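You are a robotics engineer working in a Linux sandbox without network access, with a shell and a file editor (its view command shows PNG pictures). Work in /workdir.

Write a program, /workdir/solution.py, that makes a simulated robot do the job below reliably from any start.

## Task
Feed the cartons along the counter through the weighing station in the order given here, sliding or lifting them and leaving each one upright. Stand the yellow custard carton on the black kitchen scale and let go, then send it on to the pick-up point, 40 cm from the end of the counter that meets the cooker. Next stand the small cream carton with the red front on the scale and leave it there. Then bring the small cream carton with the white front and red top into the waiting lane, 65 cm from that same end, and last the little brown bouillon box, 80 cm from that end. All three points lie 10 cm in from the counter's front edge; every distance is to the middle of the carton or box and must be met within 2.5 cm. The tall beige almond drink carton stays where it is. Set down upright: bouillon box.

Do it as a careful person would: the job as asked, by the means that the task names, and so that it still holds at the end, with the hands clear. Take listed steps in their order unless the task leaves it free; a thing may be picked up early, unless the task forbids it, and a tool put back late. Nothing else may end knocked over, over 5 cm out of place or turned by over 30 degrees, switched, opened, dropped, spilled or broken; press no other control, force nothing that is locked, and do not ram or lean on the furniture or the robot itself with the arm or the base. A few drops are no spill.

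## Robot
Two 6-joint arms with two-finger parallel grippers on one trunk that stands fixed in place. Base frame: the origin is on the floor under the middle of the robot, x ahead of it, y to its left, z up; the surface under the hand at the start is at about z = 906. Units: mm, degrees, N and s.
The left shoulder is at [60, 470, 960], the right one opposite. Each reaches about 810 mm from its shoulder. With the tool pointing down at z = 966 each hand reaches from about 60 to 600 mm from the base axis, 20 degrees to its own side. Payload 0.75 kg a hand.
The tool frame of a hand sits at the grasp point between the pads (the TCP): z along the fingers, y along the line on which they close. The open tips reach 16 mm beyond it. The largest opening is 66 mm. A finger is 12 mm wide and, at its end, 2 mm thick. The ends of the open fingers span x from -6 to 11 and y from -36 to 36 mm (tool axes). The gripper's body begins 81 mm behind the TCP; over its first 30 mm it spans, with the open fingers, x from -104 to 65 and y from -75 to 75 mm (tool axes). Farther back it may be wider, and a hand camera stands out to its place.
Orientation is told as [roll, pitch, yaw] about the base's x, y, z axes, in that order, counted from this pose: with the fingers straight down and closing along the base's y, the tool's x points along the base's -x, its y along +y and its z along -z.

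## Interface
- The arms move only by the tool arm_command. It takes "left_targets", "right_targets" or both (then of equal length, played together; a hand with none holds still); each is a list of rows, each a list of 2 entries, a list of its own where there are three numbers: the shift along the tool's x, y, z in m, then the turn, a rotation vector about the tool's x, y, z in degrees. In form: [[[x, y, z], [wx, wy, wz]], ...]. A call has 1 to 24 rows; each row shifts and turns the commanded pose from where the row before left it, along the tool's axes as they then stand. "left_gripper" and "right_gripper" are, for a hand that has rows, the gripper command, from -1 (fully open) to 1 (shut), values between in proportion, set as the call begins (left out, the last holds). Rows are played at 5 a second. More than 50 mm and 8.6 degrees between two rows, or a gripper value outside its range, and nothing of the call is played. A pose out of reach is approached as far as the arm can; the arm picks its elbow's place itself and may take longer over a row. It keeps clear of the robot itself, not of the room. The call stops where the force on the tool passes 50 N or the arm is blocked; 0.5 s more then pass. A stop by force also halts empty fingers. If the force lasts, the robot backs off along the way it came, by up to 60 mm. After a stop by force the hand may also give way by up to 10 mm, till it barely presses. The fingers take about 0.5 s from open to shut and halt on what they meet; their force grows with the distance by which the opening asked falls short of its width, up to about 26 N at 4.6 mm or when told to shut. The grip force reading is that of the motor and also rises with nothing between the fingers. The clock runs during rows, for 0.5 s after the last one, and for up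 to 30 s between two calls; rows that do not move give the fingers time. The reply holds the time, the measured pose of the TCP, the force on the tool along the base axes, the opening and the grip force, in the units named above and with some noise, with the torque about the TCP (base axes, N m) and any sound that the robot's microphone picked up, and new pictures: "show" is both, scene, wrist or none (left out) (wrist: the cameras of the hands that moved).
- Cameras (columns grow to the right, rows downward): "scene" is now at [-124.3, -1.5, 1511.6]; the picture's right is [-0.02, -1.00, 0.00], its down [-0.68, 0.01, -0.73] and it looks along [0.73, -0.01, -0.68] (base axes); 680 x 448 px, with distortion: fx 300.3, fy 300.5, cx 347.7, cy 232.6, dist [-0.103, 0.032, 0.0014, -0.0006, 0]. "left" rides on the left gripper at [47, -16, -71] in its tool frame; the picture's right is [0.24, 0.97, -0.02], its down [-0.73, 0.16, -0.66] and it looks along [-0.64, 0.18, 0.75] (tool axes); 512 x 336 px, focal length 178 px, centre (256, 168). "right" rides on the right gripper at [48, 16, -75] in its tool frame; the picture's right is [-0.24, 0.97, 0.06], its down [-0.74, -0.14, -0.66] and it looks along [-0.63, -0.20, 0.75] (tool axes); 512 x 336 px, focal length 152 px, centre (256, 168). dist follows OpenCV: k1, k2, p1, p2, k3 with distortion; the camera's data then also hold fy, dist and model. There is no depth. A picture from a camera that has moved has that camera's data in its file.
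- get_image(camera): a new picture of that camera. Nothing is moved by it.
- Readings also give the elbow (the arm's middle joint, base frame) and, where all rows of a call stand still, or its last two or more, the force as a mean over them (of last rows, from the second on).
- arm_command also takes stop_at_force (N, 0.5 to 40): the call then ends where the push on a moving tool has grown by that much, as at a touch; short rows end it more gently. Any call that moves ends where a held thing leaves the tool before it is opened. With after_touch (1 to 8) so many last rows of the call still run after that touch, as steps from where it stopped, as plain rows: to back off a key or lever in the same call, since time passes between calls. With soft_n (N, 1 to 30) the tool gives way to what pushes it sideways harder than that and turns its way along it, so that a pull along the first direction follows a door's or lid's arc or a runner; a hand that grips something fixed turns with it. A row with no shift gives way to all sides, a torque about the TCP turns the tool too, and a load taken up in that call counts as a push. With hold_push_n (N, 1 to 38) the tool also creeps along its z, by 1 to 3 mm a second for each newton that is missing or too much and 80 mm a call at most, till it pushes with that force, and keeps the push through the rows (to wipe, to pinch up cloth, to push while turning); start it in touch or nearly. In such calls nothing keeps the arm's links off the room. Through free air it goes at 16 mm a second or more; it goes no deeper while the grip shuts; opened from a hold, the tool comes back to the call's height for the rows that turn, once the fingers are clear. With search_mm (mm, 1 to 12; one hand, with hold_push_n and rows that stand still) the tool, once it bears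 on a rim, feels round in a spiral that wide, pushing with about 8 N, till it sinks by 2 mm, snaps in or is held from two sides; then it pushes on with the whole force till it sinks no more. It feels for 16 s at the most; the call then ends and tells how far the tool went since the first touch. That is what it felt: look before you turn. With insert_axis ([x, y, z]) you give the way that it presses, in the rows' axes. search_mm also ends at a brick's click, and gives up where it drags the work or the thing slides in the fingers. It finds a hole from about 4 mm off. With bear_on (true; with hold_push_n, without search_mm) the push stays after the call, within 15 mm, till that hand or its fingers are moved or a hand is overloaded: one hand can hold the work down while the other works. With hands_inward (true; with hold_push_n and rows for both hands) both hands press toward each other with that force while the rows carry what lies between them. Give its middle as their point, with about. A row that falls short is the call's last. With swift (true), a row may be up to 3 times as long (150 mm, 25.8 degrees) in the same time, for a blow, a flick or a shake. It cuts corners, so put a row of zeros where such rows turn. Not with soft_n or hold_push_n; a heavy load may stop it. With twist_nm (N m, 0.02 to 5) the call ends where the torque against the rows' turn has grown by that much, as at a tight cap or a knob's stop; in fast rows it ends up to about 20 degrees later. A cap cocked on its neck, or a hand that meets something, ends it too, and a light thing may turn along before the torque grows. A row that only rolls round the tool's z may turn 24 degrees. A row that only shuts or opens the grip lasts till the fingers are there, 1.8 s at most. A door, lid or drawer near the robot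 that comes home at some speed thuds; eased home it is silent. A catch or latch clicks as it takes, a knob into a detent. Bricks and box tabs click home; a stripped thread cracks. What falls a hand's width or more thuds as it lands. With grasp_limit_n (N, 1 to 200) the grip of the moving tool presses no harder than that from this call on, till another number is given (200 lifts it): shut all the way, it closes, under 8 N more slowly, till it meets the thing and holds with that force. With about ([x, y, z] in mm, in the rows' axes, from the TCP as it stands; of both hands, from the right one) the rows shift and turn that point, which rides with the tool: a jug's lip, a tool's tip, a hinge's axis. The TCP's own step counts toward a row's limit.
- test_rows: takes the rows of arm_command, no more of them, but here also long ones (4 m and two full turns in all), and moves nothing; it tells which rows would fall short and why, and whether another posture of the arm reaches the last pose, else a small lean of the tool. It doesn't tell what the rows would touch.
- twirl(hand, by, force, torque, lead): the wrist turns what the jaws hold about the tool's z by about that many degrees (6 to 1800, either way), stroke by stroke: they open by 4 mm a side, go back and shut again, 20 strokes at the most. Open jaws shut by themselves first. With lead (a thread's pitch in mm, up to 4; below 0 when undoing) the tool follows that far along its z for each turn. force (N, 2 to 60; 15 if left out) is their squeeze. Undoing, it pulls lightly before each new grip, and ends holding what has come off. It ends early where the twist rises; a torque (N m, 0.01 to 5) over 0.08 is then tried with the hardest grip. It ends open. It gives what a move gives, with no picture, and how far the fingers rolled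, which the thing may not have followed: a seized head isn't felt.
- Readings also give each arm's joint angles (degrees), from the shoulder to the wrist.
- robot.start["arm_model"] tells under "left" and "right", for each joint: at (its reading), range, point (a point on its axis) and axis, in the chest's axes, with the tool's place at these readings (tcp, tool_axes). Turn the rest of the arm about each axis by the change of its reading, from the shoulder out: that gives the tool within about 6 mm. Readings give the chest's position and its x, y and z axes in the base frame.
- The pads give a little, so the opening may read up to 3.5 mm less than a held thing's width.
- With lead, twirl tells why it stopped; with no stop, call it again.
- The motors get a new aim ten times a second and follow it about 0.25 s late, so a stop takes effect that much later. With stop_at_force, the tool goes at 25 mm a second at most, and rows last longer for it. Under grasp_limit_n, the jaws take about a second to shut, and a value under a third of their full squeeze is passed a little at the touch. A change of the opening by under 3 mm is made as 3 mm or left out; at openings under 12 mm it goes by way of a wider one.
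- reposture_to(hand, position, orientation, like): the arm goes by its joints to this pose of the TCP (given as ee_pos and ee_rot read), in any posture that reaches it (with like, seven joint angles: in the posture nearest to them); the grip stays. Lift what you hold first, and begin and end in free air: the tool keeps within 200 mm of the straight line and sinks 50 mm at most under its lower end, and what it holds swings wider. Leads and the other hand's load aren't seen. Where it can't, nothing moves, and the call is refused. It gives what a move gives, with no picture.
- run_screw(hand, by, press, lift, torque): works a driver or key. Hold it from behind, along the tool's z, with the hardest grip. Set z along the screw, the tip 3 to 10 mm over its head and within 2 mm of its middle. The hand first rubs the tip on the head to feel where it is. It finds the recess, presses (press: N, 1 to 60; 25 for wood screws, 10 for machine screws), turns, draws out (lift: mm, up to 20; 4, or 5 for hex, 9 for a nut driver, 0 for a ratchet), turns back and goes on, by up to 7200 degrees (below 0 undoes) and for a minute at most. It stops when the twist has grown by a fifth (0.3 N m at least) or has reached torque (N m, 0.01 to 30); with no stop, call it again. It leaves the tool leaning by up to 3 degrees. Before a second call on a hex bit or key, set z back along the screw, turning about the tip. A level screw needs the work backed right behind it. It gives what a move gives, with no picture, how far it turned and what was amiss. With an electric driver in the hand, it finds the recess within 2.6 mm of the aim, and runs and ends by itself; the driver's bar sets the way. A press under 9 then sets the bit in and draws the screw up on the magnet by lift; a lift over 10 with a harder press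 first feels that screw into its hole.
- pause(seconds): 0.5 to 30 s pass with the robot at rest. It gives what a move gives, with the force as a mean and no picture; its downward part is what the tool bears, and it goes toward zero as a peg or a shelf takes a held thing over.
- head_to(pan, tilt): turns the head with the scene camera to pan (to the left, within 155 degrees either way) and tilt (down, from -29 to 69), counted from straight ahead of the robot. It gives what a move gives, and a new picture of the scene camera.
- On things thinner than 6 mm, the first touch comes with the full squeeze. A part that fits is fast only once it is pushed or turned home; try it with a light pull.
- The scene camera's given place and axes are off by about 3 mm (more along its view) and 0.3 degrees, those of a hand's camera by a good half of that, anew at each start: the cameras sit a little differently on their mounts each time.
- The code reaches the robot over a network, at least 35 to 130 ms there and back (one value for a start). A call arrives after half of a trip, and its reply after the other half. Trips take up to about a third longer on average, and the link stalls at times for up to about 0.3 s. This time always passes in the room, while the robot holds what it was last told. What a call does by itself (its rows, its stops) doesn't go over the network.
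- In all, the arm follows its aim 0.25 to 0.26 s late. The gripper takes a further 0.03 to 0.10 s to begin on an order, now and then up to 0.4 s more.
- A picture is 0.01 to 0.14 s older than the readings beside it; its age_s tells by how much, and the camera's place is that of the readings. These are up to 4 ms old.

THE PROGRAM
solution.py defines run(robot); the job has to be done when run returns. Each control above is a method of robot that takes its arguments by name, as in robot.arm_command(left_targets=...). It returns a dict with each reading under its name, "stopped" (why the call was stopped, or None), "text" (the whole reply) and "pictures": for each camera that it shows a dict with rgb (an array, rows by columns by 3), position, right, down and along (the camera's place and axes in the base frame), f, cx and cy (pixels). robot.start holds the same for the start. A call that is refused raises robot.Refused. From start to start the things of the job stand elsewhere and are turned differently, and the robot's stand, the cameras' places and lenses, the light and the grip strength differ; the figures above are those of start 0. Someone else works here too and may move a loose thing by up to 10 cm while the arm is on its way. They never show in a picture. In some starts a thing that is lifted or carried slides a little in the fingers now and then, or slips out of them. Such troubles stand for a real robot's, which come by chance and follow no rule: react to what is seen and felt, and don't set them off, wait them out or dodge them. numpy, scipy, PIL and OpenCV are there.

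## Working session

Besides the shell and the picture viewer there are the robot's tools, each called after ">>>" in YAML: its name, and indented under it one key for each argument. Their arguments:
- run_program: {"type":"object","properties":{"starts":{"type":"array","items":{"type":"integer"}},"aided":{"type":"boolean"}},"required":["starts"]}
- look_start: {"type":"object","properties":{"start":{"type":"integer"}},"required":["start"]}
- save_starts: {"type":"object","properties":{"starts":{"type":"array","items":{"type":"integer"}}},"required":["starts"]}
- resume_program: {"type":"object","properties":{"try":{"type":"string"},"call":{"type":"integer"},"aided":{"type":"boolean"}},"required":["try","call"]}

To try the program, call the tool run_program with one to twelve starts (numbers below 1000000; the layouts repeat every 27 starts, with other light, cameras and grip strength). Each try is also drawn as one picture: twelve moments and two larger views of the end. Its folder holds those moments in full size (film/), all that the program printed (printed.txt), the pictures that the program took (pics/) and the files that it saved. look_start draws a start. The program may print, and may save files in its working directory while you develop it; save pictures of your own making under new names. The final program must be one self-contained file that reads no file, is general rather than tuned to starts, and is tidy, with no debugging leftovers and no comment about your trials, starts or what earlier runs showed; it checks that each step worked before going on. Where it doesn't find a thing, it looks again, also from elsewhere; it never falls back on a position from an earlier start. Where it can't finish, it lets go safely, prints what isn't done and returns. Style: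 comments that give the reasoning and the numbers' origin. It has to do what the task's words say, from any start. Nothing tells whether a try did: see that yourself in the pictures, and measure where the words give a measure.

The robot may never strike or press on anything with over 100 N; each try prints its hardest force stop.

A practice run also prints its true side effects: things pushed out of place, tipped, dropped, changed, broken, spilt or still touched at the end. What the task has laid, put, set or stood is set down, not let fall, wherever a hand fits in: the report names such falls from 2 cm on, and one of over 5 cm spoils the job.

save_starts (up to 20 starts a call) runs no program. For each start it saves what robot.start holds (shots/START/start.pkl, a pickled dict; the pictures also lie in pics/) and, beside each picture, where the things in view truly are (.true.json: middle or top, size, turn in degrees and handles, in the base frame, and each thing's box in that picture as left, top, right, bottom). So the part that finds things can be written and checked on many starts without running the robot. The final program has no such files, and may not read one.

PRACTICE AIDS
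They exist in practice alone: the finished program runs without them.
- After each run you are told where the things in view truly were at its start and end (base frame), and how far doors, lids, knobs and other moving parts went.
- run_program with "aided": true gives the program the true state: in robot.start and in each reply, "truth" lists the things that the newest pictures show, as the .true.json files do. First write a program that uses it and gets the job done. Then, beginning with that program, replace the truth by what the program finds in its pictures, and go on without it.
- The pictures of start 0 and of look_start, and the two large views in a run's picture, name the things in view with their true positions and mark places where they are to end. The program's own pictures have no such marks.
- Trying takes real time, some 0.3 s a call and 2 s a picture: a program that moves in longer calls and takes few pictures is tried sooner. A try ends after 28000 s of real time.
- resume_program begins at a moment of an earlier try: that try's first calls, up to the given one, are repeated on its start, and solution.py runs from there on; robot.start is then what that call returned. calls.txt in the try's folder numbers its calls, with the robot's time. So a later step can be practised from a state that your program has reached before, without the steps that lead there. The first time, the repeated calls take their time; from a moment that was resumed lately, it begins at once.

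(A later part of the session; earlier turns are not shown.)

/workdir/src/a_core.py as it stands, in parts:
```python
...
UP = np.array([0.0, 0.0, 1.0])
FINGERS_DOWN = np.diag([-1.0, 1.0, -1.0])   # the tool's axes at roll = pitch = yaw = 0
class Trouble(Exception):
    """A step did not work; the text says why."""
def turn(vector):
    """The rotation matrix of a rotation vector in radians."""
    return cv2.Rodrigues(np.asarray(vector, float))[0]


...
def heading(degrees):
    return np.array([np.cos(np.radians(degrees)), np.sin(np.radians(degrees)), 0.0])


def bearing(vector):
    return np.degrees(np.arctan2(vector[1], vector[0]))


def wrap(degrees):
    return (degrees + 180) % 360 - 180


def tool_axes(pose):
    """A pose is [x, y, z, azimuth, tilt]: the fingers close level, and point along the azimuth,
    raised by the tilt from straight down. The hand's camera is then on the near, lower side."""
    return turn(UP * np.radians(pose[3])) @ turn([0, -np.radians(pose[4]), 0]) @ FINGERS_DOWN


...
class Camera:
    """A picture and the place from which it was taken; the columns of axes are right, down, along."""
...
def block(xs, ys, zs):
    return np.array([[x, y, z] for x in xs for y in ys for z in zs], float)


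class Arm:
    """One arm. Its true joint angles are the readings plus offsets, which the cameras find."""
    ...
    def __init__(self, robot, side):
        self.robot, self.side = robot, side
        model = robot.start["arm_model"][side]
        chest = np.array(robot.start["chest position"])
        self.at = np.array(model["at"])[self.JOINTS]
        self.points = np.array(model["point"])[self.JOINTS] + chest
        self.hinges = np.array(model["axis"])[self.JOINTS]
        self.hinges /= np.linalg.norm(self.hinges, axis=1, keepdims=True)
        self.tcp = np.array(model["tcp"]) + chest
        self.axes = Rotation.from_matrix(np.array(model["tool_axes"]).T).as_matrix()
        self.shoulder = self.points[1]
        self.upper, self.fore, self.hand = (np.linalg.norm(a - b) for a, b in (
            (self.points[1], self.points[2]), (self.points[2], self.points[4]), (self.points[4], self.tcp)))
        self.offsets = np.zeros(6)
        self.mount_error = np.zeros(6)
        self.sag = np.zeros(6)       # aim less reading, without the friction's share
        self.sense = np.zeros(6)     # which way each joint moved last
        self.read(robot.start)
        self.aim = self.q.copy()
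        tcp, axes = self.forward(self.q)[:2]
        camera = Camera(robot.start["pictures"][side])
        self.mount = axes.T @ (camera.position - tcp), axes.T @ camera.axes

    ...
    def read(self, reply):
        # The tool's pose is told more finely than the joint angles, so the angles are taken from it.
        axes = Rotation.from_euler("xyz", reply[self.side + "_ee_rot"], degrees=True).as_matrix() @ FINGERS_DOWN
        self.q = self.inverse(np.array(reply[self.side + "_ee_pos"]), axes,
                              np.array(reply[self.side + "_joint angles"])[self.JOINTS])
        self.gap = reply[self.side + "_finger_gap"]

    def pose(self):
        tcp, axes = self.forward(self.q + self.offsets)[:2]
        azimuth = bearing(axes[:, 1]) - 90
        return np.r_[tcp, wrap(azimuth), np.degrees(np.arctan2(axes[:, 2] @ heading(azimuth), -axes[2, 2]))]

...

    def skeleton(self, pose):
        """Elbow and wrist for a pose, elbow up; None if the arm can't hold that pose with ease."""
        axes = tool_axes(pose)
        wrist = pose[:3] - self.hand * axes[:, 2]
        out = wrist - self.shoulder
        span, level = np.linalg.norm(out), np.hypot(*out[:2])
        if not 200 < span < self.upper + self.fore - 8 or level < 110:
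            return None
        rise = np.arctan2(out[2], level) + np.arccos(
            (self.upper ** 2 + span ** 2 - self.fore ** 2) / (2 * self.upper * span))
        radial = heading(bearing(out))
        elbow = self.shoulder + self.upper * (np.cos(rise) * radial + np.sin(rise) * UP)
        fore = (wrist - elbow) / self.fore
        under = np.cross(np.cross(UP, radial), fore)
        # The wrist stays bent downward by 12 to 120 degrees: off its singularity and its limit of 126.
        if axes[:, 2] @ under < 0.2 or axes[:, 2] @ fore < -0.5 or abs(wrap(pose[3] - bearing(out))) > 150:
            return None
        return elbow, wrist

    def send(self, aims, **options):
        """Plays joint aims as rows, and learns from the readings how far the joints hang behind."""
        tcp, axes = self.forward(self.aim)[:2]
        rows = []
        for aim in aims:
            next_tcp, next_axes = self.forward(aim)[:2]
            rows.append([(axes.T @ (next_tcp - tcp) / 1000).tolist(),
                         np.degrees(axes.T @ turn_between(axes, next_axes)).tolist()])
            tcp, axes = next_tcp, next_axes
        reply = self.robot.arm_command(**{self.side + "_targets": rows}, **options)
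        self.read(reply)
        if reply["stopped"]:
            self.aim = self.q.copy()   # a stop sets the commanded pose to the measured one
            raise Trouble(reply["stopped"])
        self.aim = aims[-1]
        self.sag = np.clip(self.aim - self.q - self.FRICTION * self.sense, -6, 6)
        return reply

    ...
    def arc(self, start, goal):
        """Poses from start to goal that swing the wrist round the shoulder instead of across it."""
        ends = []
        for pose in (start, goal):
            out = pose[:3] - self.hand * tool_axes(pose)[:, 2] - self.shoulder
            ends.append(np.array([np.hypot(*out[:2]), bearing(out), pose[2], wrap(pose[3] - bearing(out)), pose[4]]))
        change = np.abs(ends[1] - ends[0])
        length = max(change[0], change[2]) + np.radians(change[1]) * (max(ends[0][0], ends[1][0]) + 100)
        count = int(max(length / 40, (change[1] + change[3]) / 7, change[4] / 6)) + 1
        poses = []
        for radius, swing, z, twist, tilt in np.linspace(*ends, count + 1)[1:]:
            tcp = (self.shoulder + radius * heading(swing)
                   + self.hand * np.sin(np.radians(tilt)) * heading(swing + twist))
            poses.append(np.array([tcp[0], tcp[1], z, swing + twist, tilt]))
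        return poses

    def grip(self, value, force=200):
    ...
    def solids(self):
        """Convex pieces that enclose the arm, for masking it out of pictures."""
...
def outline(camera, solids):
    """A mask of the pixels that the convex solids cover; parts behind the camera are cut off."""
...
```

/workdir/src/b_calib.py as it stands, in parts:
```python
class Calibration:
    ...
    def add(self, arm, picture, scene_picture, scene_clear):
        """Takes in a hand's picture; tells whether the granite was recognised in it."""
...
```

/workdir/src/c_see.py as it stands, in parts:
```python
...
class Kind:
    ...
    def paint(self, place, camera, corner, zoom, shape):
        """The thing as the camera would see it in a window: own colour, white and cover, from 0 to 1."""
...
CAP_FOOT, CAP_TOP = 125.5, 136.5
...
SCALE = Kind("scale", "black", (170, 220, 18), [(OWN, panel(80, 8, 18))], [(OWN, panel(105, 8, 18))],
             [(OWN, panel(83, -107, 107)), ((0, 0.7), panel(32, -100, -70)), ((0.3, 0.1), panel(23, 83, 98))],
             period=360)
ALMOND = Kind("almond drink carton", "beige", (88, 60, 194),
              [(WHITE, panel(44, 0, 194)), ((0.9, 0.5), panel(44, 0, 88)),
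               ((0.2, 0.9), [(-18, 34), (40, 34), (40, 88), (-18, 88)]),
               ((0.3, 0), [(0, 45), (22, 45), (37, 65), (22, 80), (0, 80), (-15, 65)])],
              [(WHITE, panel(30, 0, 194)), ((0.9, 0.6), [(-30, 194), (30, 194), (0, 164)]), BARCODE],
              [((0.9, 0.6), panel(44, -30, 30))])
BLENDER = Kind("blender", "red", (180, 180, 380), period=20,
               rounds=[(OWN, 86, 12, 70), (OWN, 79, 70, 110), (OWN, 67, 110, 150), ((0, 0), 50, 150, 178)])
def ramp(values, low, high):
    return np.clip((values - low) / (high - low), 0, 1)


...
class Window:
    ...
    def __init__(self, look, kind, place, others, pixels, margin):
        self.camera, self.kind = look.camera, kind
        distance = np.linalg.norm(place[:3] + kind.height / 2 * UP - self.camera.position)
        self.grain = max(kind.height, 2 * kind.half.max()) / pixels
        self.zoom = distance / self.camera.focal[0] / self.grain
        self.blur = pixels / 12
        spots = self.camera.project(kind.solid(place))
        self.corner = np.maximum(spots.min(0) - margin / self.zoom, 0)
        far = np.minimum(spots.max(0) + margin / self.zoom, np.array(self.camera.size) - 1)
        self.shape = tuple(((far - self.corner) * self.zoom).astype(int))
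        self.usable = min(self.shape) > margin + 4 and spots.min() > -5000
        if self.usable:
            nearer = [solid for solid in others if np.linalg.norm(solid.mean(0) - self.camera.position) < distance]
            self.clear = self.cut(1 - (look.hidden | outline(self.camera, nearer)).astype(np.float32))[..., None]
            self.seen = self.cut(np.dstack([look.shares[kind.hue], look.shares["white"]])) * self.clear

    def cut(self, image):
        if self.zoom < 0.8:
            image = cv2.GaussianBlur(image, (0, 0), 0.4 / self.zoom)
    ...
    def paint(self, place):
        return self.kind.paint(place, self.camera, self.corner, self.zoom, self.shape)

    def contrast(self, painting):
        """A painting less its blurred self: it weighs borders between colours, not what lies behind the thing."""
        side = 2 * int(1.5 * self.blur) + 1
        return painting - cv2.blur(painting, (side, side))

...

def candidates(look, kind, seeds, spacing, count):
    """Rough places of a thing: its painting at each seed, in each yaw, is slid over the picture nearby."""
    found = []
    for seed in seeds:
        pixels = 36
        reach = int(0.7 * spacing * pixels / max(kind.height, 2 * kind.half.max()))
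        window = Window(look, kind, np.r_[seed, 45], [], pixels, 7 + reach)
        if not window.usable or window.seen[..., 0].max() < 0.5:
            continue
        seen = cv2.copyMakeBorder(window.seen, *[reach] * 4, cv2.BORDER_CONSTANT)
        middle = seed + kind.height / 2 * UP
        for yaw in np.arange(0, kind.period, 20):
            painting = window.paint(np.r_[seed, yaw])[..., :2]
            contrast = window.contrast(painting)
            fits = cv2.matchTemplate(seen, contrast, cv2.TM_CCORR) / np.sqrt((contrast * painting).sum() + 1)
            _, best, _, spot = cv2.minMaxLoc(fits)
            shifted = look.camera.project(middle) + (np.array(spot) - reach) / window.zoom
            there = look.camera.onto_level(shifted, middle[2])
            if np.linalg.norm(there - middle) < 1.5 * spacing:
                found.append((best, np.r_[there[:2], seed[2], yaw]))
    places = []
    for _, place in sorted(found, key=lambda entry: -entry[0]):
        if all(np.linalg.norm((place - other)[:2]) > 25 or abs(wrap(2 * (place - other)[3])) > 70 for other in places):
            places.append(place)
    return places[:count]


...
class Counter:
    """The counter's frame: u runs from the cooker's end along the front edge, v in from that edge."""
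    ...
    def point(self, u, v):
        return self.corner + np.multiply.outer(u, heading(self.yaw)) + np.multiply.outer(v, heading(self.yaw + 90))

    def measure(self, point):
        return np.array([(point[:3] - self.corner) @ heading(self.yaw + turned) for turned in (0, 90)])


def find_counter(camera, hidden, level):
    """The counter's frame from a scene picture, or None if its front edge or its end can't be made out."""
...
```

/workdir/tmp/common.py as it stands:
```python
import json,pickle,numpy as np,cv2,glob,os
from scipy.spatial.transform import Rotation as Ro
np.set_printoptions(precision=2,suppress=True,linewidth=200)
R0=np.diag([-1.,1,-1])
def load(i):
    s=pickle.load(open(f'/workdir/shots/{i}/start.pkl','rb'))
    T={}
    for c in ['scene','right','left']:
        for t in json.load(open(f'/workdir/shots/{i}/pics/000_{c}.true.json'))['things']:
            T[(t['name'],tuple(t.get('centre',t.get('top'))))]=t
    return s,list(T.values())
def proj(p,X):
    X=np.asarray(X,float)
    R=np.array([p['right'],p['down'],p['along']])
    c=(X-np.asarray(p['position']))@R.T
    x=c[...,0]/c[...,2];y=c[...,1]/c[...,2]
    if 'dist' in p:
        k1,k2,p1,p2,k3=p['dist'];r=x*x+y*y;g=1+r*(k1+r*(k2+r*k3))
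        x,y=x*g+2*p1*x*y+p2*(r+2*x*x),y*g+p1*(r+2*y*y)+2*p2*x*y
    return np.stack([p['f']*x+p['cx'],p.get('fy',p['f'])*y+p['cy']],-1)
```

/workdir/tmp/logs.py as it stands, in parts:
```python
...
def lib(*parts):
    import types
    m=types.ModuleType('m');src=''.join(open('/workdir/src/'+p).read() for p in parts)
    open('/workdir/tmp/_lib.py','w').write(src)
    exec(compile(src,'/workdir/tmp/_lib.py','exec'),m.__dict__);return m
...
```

View /workdir/tmp/r.png

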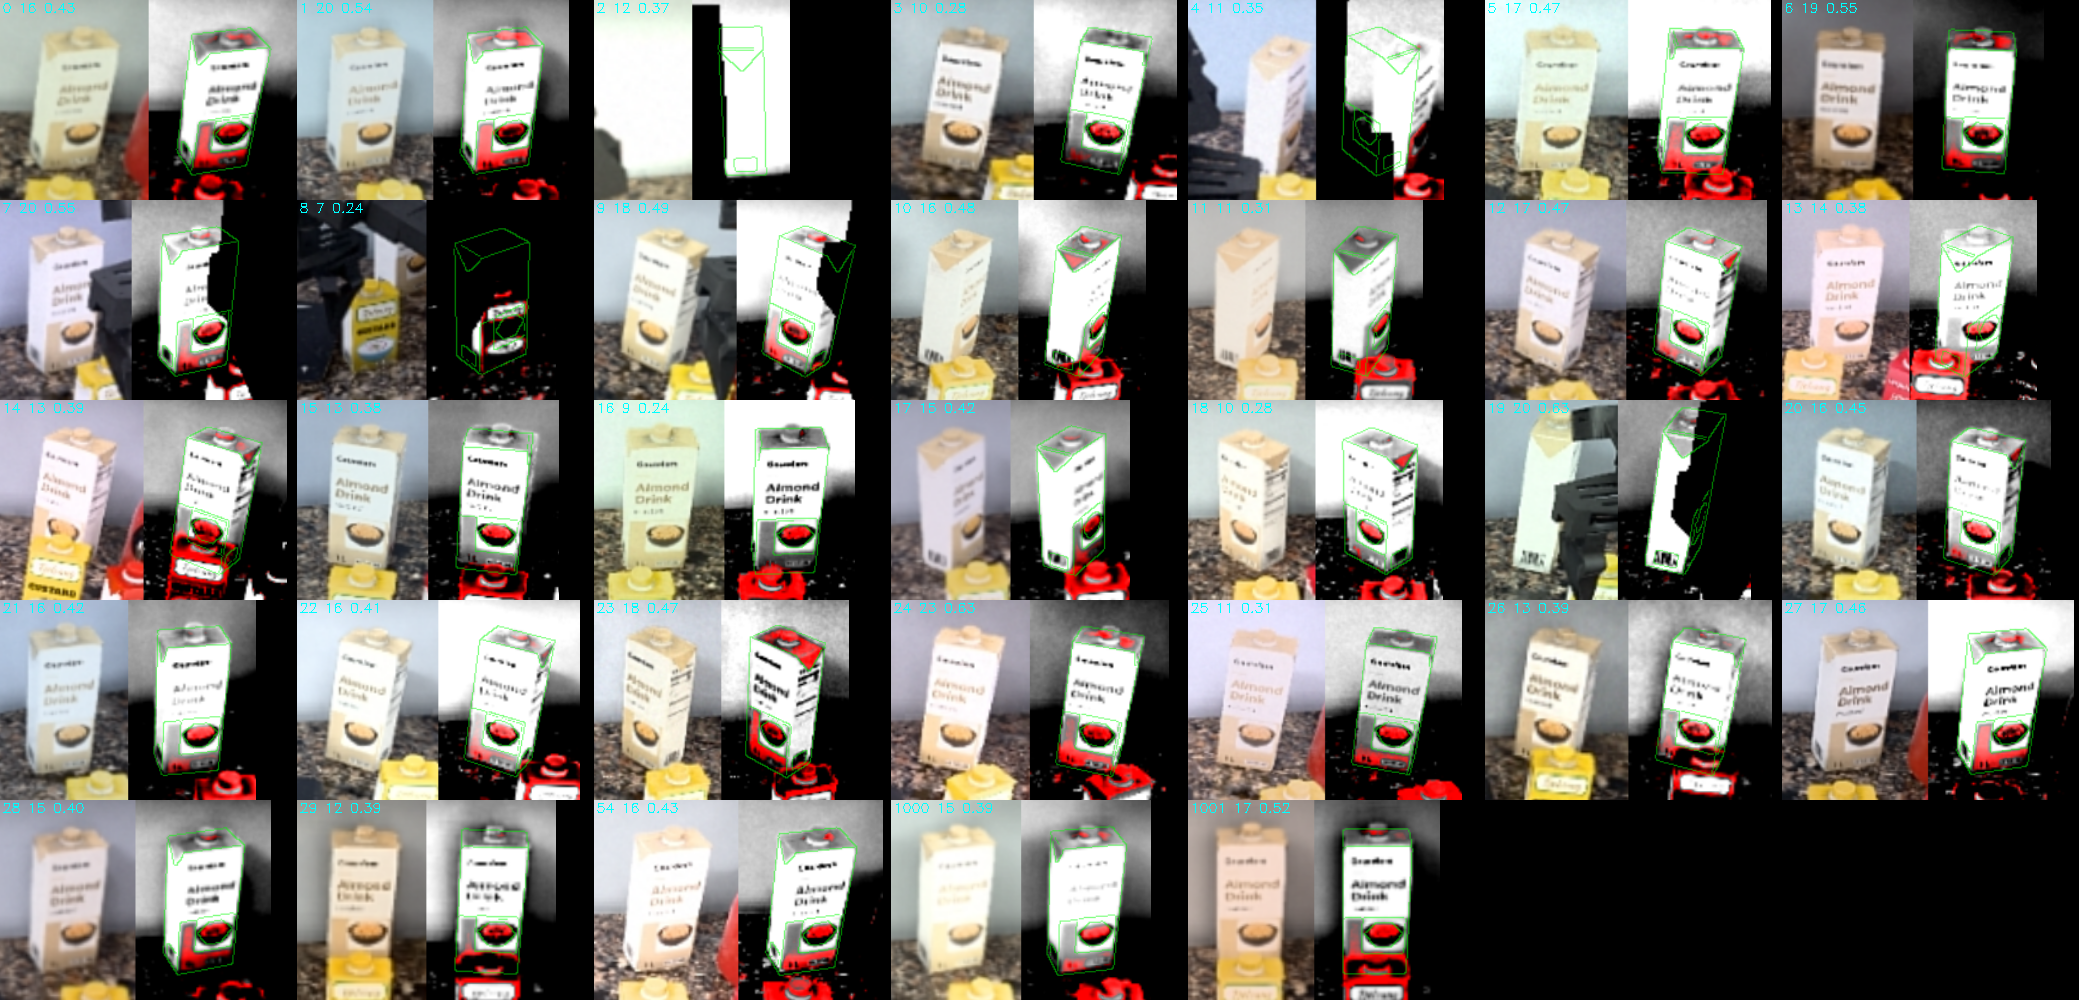

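```bash
cd /workdir && cp -r src tmp/src_v1 && python3 - <<'E'
s=open('src/a_core.py').read()
s=s.replace('''    return np.array([np.cos(np.radians(degrees)), np.sin(np.radians(degrees)), 0.0])
''','''    angle = np.radians(degrees)
    return np.stack([np.cos(angle), np.sin(angle), np.zeros_like(angle)], -1)
''').replace("np.arctan2(vector[1], vector[0])","np.arctan2(vector[..., 1], vector[..., 0])").replace('''    return turn(UP * np.radians(pose[3])) @ turn([0, -np.radians(pose[4]), 0]) @ FINGERS_DOWN
''','''    ahead, tilt = heading(pose[..., 3]), np.radians(pose[..., 4:])
    return np.stack([-np.cos(tilt) * ahead - np.sin(tilt) * UP, heading(pose[..., 3] + 90),
                     np.sin(tilt) * ahead - np.cos(tilt) * UP], -1)
''')
a=s.index('    def skeleton');b=s.index('    def send')
s=s[:a]+'''    def strain(self, poses):
        """How awkward each pose is for the arm, elbow up: 0 is easy, infinite is out of the question."""
        hand = tool_axes(poses)[..., 2]
        out = poses[..., :3] - self.hand * hand - self.shoulder   # from the shoulder to the wrist
        span, level = np.linalg.norm(out, axis=-1), np.linalg.norm(out[..., :2], axis=-1)
        slope = np.arctan2(out[..., 2], level) - np.arccos(
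            np.clip((self.fore ** 2 + span ** 2 - self.upper ** 2) / (2 * self.fore * span), -1, 1))
        outward = (hand * heading(bearing(out))).sum(-1)
        bend = np.degrees(np.arccos(np.clip(outward * np.cos(slope) + hand[..., 2] * np.sin(slope), -1, 1)))
        downward = outward * np.sin(slope) - hand[..., 2] * np.cos(slope)
        twist = np.abs(wrap(poses[..., 3] - bearing(out)))
        slack = self.upper + self.fore - span
        # The wrist keeps off its singularity at 0 degrees and its limit at 126, and is never bent far upward.
        # Near full stretch the joints' friction reads as a large force on the tool and stops the arm.
        fine = (slack > 14) & (span > 200) & (level > 110) & (bend > 13) & (bend < 120) & (twist < 150)
        cost = (np.maximum(75 - slack, 0) / 20) ** 2 + (np.maximum(26 - bend, 0) / 14) ** 2 + (twist / 110) ** 2
        return np.where(fine & (downward > -0.3 * np.sin(np.radians(bend))), cost, np.inf)

'''+s[b:]
s=s.replace('''        poses = []
        for radius, swing, z, twist, tilt in np.linspace(*ends, count + 1)[1:]:
            tcp = (self.shoulder + radius * heading(swing)
                   + self.hand * np.sin(np.radians(tilt)) * heading(swing + twist))
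            poses.append(np.array([tcp[0], tcp[1], z, swing + twist, tilt]))
        return poses
''','''        return np.array([self.polar(*step) for step in np.linspace(*ends, count + 1)[1:]])

    def polar(self, radius, swing, z, twist=0.0, tilt=0.0):
        """The pose with the wrist at that radius and bearing from the shoulder, and the TCP at that height."""
        tcp = self.shoulder + radius * heading(swing) + self.hand * np.sin(np.radians(tilt)) * heading(swing + twist)
        return np.array([tcp[0], tcp[1], z, swing + twist, tilt])
''')
s=s.replace('''        self.robot, self.side = robot, side
''','''        self.robot, self.side = robot, side
        self.outward = 1 if side == "left" else -1   # the sense of a swing away from the other arm
''')
open('src/a_core.py','w').write(s)

s=open('src/c_see.py').read()
a=s.index('    def contrast');b=s.index('def candidates')
s=s[:a]+'''    def smooth(self, image):
        return cv2.blur(image, (self.spread, self.spread)).reshape(image.shape)

    def compare(self, place):
        """How much of the painting's contrast the picture has, and how much there is. The contrast is the painting
        less its blurred self: it weighs the borders between colours, whatever lies behind the thing."""
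        painting = self.paint(place)[..., :2] * self.clear
        contrast = (painting - self.smooth(painting) * self.evening).ravel()
        return np.array([contrast @ self.seen.ravel(), contrast @ painting.ravel()])


'''+s[b:]
s=s.replace("        self.blur = pixels / 12\n","        self.spread = 2 * (pixels // 8) + 1\n").replace('''* self.clear

    def cut''','''* self.clear
            self.evening = self.clear / (self.smooth(self.clear) + 1e-3)   # so that what is hidden makes no border

    def cut''').replace("contrast = window.contrast(painting)","contrast = painting - window.smooth(painting)")
s=s.replace('''            self.clear = self.cut(1 - (look.hidden | outline(self.camera, nearer)).astype(np.float32))[..., None]
''','''            clear = self.cut(1 - (look.hidden | outline(self.camera, nearer)).astype(np.float32))
            self.clear = np.float32(clear > 0.99)[..., None]
''')
open('src/c_see.py','w').write(s)
E
cat > src/d_plan.py <<'E'


# ---------------------------------------------------------------- planning

FAR, NEAR = 1.0, 0.36   # the two stops on the way in from which the hand looks; 0 is the grip itself


def approach(kind, foot, azimuth, tilt, away=0.0):
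    """The hand's pose for gripping a thing that stands at foot, or on the way there. Cartons are taken by the
    cap, which is round and narrow whichever way they are turned, and hang upright from it. The finger's lowest
    corner (16 mm beyond the TCP, 8 mm off its axis) goes to the cap's foot, or half way down the box."""
    sin, cos = np.sin(np.radians(tilt)), np.cos(np.radians(tilt))
    depth, back, up, lean = (CAP_FOOT - 1.5, 100, 60, 12) if kind.capped else (kind.height / 2, 30, 115, 0)
    tcp = foot[:3] - (4 * sin + back * away) * heading(azimuth) + (depth + 16 * cos + 8 * sin + up * away) * UP
    return np.r_[tcp, azimuth, tilt - lean * away]


def hand_points(arm, gap):
    """Points on the hand's outside, in the tool's frame, from the robot's description."""
    fingers = [block(xs, (-gap / 2 - thick, gap / 2 + thick), (z,))
               for xs, thick, z in (((-3, 8), 2, 16), ((-15, 19), 12, -13), ((-27, 30), 26, -42))]
    return np.vstack(fingers + [block((-32, 32), np.linspace(-78, 78, 7), (-75, -112)),
                                block((-106, -70, 65), (-30, 0, 30), (-81, -112)),
                                block((-45, 45), (-40, 40), (-150, -200)), arm.mount[0] + block(*[(-13, 13)] * 3)])


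def distance_beside(points, place, half, radius=0.0):
    """The level distance of points from a rectangle whose corners are rounded by radius; below 0 inside."""
    beyond = np.abs((points - place[:3]) @ turn(UP * np.radians(place[3]))[:, :2]) - half + radius
    return np.linalg.norm(np.maximum(beyond, 0), axis=-1) + np.minimum(beyond.max(-1), 0) - radius


class Move:
    """One grip, carry and release; the carry goes by way of `via`, with the thing's foot `lift` over the ground."""

    def __init__(self, arm, kind, goal, tilt, azimuths, via, lift):
        self.arm, self.kind, self.goal, self.tilt = arm, kind, goal, tilt
        self.azimuths, self.via, self.lift = azimuths, via, lift


class Planner:
    """Chooses moves that are easy for the arm and keep the hand and its load off the other things."""

    LOW, HIGH = 10.0, 160.0   # a carry just clears the ground, so that a slip does no harm; or clears the cartons

    def __init__(self, counter, places):
        self.counter, self.places = counter, places

    def ground(self, points, margin=0.0):
        """The height of what lies under the points: the counter, or within `margin` of it the scale."""
        beside = distance_beside(points, self.places[SCALE], SCALE.half) if SCALE in self.places else np.inf
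        return self.counter.corner[2] + SCALE.height * ramp(beside, 1.5 * margin + 1e-6, margin)

    def crowding(self, points, but=None):
        """A cost that rises as the points (last but one axis) come near any thing; 1 at 12 mm, 9 at a touch."""
        room = np.full(points.shape[:-2], np.inf)
        for kind, place in self.places.items():
            if kind is but or kind is SCALE:
                continue
            if kind is BLENDER:   # round; its dial and, higher up, its handle may stand out to any side
                parts = [(100, 100, 0, 150), (75, 75, 150, 380), (120, 120, 215, 345)]
            elif kind.capped:
                parts = [(kind.half + 2, 0, 0, CAP_FOOT - 2), (14, 14, 0, CAP_TOP)]
            else:
                parts = [(kind.half + 2, 0, 0, kind.height + (15 if kind is ALMOND else 0))]
            for half, radius, low, high in parts:
                above = np.abs(points[..., 2] - place[2] - (low + high) / 2) - (high - low) / 2
                room = np.minimum(room, np.maximum(distance_beside(points, place, half, radius), above).min(-1))
        return (np.maximum(18 - room, 0) / 6) ** 2

    def cost(self, arm, poses, gap=66, but=None):
        """The cost of the worst of these poses (last but one axis)."""
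        points = poses[..., None, :3] + hand_points(arm, gap) @ np.swapaxes(tool_axes(poses), -1, -2)
        return arm.strain(poses).max(-1) + self.crowding(points, but).max(-1)

    def route(self, move, start):
        """The carried thing's foot and the hand's azimuth along a carry, every 15 mm or so."""
        corners = np.array([start[:3], move.via, move.goal])
        marks = np.r_[0, np.cumsum(np.linalg.norm(np.diff(corners[:, :2], axis=0), axis=1) + 1e-6)]
        swing = wrap(move.azimuths[1] - move.azimuths[0])
        share = np.linspace(0, 1, int(max(marks[-1] / 15, abs(swing) / 4)) + 3)
        feet = np.stack([np.interp(share * marks[-1], marks, corners[:, k]) for k in range(3)], -1)
        feet[:, 2] = self.ground(feet, np.linalg.norm(move.kind.half) + 15) + move.lift
        return feet, move.azimuths[0] + swing * share

    def carry_cost(self, move, start):
        feet, azimuths = self.route(move, start)
        grip = approach(move.kind, np.zeros(3), 0, move.tilt)
        poses = np.c_[feet + grip[0] * heading(azimuths) + grip[2] * UP, azimuths, np.full(len(feet), move.tilt)]
        rim = block(*[np.linspace(-half, half, 4) for half in move.kind.half], (2,))
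        yaws = start[3] + azimuths - azimuths[0]
        load = feet[:, None] + rim[:, :1] * heading(yaws)[:, None] + rim[:, 1:2] * heading(yaws + 90)[:, None] + 2 * UP
        crowding = self.crowding(load, move.kind)
        # A neighbour that stands close at the start is no fault of the route, unless the route goes nearer still.
        crowding = np.where(crowding > min(crowding[0] + 0.3, 8), crowding, 0).max()
        length = np.linalg.norm(np.diff(feet, axis=0), axis=1).sum()
        return (self.cost(move.arm, poses, 27, move.kind) + crowding + length / 250 + (move.lift - self.LOW) / 25
                + abs(azimuths[-1] - azimuths[0]) / 150)

    def single(self, arm, kind, start, goal, limit):
        """The cheapest move of one arm and its cost, if that is under the limit."""
        best, ends = (limit, None), []
        for tilt in (35, 42, 50, 55, 60, 65, 70, 25) if kind.capped else (10, 0, 20, 35, 50):
            options = []
            for foot in (start, goal):
                azimuths = bearing(foot[:3] - arm.shoulder) + np.arange(-75, 76, 7.5)
                if not kind.capped:   # the box is taken across its thickness, and may be turned a little
                    azimuths = start[3] + np.add.outer([0, 180], [0] if foot is start else [0, -25, 25]).ravel()
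                costs = self.cost(arm, np.array([[approach(kind, foot, azimuth, tilt, away)
                                                  for away in (0, 0.15, NEAR, 0.65, FAR)] for azimuth in azimuths]),
                                  but=kind)
                options.append([(costs[k], azimuths[k]) for k in np.argsort(costs)[:7:2 if kind.capped else 1]])
            awkward = ((tilt - 40) / 30) ** 2 if kind.capped else tilt / 100
            ends += [((a[0] + b[0]) / 2 + awkward, tilt, (a[1], b[1])) for a in options[0] for b in options[1]
                     if abs(wrap(b[1] - a[1])) < 100]
        middle = (start[:3] + goal) / 2
        vias = [middle] + [point + reach * heading(self.counter.yaw + angle) for point, reach in (
            (start[:3], 70), (start[:3], 140), (middle, 90)) for angle in range(0, 360, 45)]
        vias = [via for via in vias if 50 < self.counter.measure(via)[1] < 520]
        for base, tilt, azimuths in sorted(ends)[:25]:
            for via, lift in [(via, self.LOW) for via in vias] + [(middle, self.HIGH)]:
                if base + (np.linalg.norm(via - start[:3]) + np.linalg.norm(goal - via)) / 250 < best[0] - 0.4:
                    move = Move(arm, kind, goal, tilt, azimuths, via, lift)
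                    cost = base + self.carry_cost(move, start)
                    if cost < best[0]:
                        best = cost, move
        return best

    def plan(self, arms, kind, goal_for, relay):
        """The next move towards the goal. Where no arm reaches both ends with ease, the thing is first stood on
        a free spot of the counter, to be gripped anew or taken over by the other arm. `arms` maps each arm to
        the cost of calling on it."""
        start, best = self.places[kind], (30.0, None)
        for arm, fee in arms.items():
            cost, move = self.single(arm, kind, start, goal_for(arm), best[0] - fee)
            if move:
                best = cost + fee, move
        again = 3.5   # what a second grip is worth in the costs above
        spots = self.counter.point(*np.mgrid[420:700:65, 110:260:65]).reshape(-1, 3) if relay else []
        for spot in spots:
            ring = spot + 55 * heading(np.arange(0, 360, 30)) + 2 * UP
            if best[0] < again + 3 or self.crowding(ring, kind) > 0 or self.ground(ring).max() > spot[2] + 1:
                continue
            for second, second_fee in arms.items():
                rest = self.single(second, kind, np.r_[spot, start[3]], goal_for(second), best[0] - again - second_fee)
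                for arm, fee in arms.items() if rest[1] else ():
                    extra = rest[0] + again + max(fee, second_fee)
                    cost, move = self.single(arm, kind, start, spot, best[0] - extra)
                    if move:
                        best = cost + extra, move
        if best[1] is None:
            raise Trouble(f"no clear way was found to move the {kind.name}")
        return best[1]
E
cat > tmp/pl.py <<'E'
import sys,time;sys.path.insert(0,'/workdir/tmp')
from logs import *
from common import load
m=lib('a_core.py','b_calib.py','c_see.py','d_plan.py')
def world(i):
    s,T=load(i);g=lambda n:[t for t in T if t['name']==n];w=g('counter worktop')
    class Rb: start=s
    A=[m.Arm(Rb,x) for x in('left','right')];c=m.Camera(s['pictures']['scene']);hid=m.outline(c,A[0].solids()+A[1].solids())
    Z=g('kitchen scale pan')[0]['top'][2]-17.7
    F=m.Counter(np.array(w[0]['top'])-543*m.heading(w[0]['yaw'])-308*m.heading(w[0]['yaw']+90),w[0]['yaw']) if w else m.find_counter(c,hid,Z)
    F.corner[2]=Z
    cr=sorted(g('light cream carton'),key=lambda t:F.measure(np.array(t['centre']))[0]);pl=lambda t:np.r_[t['centre'][:2],Z,t['yaw']];t=g('kitchen scale pan')[0]
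    P={m.CUSTARD:pl(g('custard carton')[0]),m.RED_CREAM:pl(cr[0]),m.WHITE_CREAM:pl(cr[1]),m.BOUILLON:pl(g('bouillon box')[0]),m.SCALE:np.r_[np.array(t['top'])-18*m.heading(t['yaw']+90)-17.7*m.UP,t['yaw']]}
    if g('blender lid'): P[m.BLENDER]=pl(g('blender lid')[0])
    return A,F,P,np.array(t['top'])
if __name__=='__main__':
  for i in map(int,sys.argv[1:]) if sys.argv[1:] else range(27):
    A,F,P,pan=world(i);pl=m.Planner(F,P);out=f'{i}:';t0=time.time();fees={A[1]:0,A[0]:1.5}
    onpan=lambda a:pan-np.clip(np.linalg.norm((pan-a.shoulder)[:2])-650,0,12)*m.heading(m.bearing(pan-a.shoulder))
    for k,gf in((m.CUSTARD,onpan),(m.CUSTARD,lambda a:F.point(400,100)),(m.RED_CREAM,onpan),(m.WHITE_CREAM,lambda a:F.point(650,100)),(m.BOUILLON,lambda a:F.point(800,100))):
        for leg in range(3):
            try: mv=pl.plan(fees,k,gf,leg==0)
            except m.Trouble as e: out+=' FAIL';break
            a=mv.arm;fees[a]=0;ends=np.array([m.approach(k,f,az,mv.tilt,0) for f,az in zip((P[k],mv.goal),mv.azimuths)]);ends[:,2]+=10
            span=np.linalg.norm(ends[:,:3]-a.hand*m.tool_axes(ends)[...,2]-a.shoulder,axis=1).max()
            out+=f" {a.side[0]}{mv.tilt} s{span:.0f} c{pl.carry_cost(mv,P[k]):.1f}"+('' if np.allclose(mv.via,(P[k][:3]+mv.goal)/2) else 'V')+('H' if mv.lift>50 else '')
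            P[k]=np.r_[mv.goal,P[k][3]+mv.azimuths[1]-mv.azimuths[0]]
            if np.allclose(mv.goal,gf(a)): break
        out+=' |'
    print(out,f'{time.time()-t0:.1f}s')
E
python3 tmp/pl.py
```

```text
0: r65 s547 c1.8 | r65 s547 c1.9 | r65 s547 c2.5 | r42 s411 c1.4 | r0 s420 c1.5 | 2.7s
1: r65 s545 c1.7 | r65 s545 c1.8 | r65 s545 c2.2 | r50 s359 c1.3 | r0 s371 c1.0 | 2.4s
2: r70 s565 c4.1 l70 s573 c5.4 | l70 s573 c5.9V | r60 s537 c1.2 l70 s573 c5.6 | r42 s529 c1.3 | r50 s532 c1.7 | 30.6s
3: r55 s536 c1.0 | r55 s536 c1.3 | r55 s536 c1.4 | r42 s508 c1.1 | r20 s520 c1.0 | 0.7s
4: l70 s551 c2.4 | l50 s534 c0.9 | r42 s502 c1.0 l50 s534 c1.0 | r42 s435 c1.2 | r0 s460 c1.2 | 3.8s
5: r65 s541 c1.2 | r65 s541 c1.5 | r65 s541 c1.9 | r42 s411 c1.5 | r0 s428 c1.7 | 1.0s
6: r60 s535 c1.2 | r60 s537 c1.2 | r60 s542 c2.1 | r42 s354 c1.3 | r0 s363 c1.2 | 1.4s
7: r42 s495 c1.0 | r42 s495 c1.1 | r35 s520 c1.5 | r35 s443 c1.4 | r0 s427 c0.9 | 0.7s
8: r42 s512 c0.7 | r42 s512 c1.1 | r42 s512 c1.4 | r35 s423 c1.0 | r0 s420 c0.8 | 0.7s
9: r42 s540 c1.1 | r42 s540 c1.5 | r42 s540 c1.5 | r42 s378 c1.7 | r0 s369 c1.4 | 0.7s
10: r70 s555 c2.9 | r70 s557 c3.2V | r70 s555 c3.6V | r42 s473 c1.6 | r0 s468 c1.5 | 3.3s
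11: r60 s535 c1.0 | r60 s535 c1.0 | r60 s535 c1.7V | r42 s377 c1.2 | r0 s402 c1.3 | 1.0s
12: r55 s534 c0.9 | r55 s534 c1.2 | r55 s534 c1.5 | r42 s379 c1.5 | r10 s364 c1.6 | 0.8s
13: r50 s515 c0.5 l65 s535 c1.0 | l65 s541 c1.3 | r42 s503 c0.9 l65 s535 c1.0 | r42 s401 c1.1 | r0 s413 c0.8 | 7.5s
14: r50 s519 c0.9 | r50 s519 c1.1 | r50 s519 c1.5 | r35 s411 c1.0 | r0 s415 c0.8 | 0.9s
15: r70 s543 c1.2 | r70 s543 c1.3 | r70 s543 c1.7 | r42 s393 c1.1 | r0 s418 c1.0 | 1.7s
16: r60 s539 c1.0 | r60 s539 c1.2 | r60 s539 c1.8 | r42 s379 c1.1 | r10 s367 c0.9 | 1.0s
17: r42 s541 c1.0 l65 s543 c1.4 | l65 s541 c1.3V | r42 s498 c1.0 l65 s541 c1.5V | r42 s445 c1.1 | r0 s460 c1.1 | 4.9s
18: r70 s561 c3.6V | l60 s540 c1.2 | r70 s561 c4.0 | r50 s350 c1.2 | r0 s378 c0.9 | 4.6s
19: r42 s518 c1.0 | r42 s518 c1.2 | r42 s518 c1.4 | r42 s412 c1.3 | r0 s474 c1.1 | 0.7s
20: r70 s565 c4.2 | r70 s565 c4.4 | r70 s565 c4.9V | r42 s443 c1.6 | r0 s481 c1.6 | 8.2s
21: r42 s508 c0.8 | r42 s508 c0.9 | r42 s508 c1.5 | r42 s368 c1.1 | r0 s400 c0.9 | 0.7s
22: r70 s561 c3.6 | r70 s561 c3.7V | r70 s561 c4.2 | r42 s483 c1.2 | r20 s517 c1.3 | 3.2s
23: r60 s539 c1.1 | r60 s539 c1.2 | r60 s539 c1.7V | r42 s382 c1.5 | r10 s386 c1.5 | 0.9s
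24: r70 s540 c0.9 | r65 s544 c1.6 | r70 s540 c1.7V | r42 s469 c1.6 | r0 s493 c1.5 | 1.2s
25: r42 s520 c1.0 | r42 s520 c1.2 | r42 s520 c1.6 | r42 s376 c1.5 | r0 s369 c1.0 | 0.6s
26: r70 s558 c2.8 | r70 s558 c3.5V | r70 s558 c3.8 | r42 s516 c1.5 | r10 s500 c1.2 | 3.1s
```

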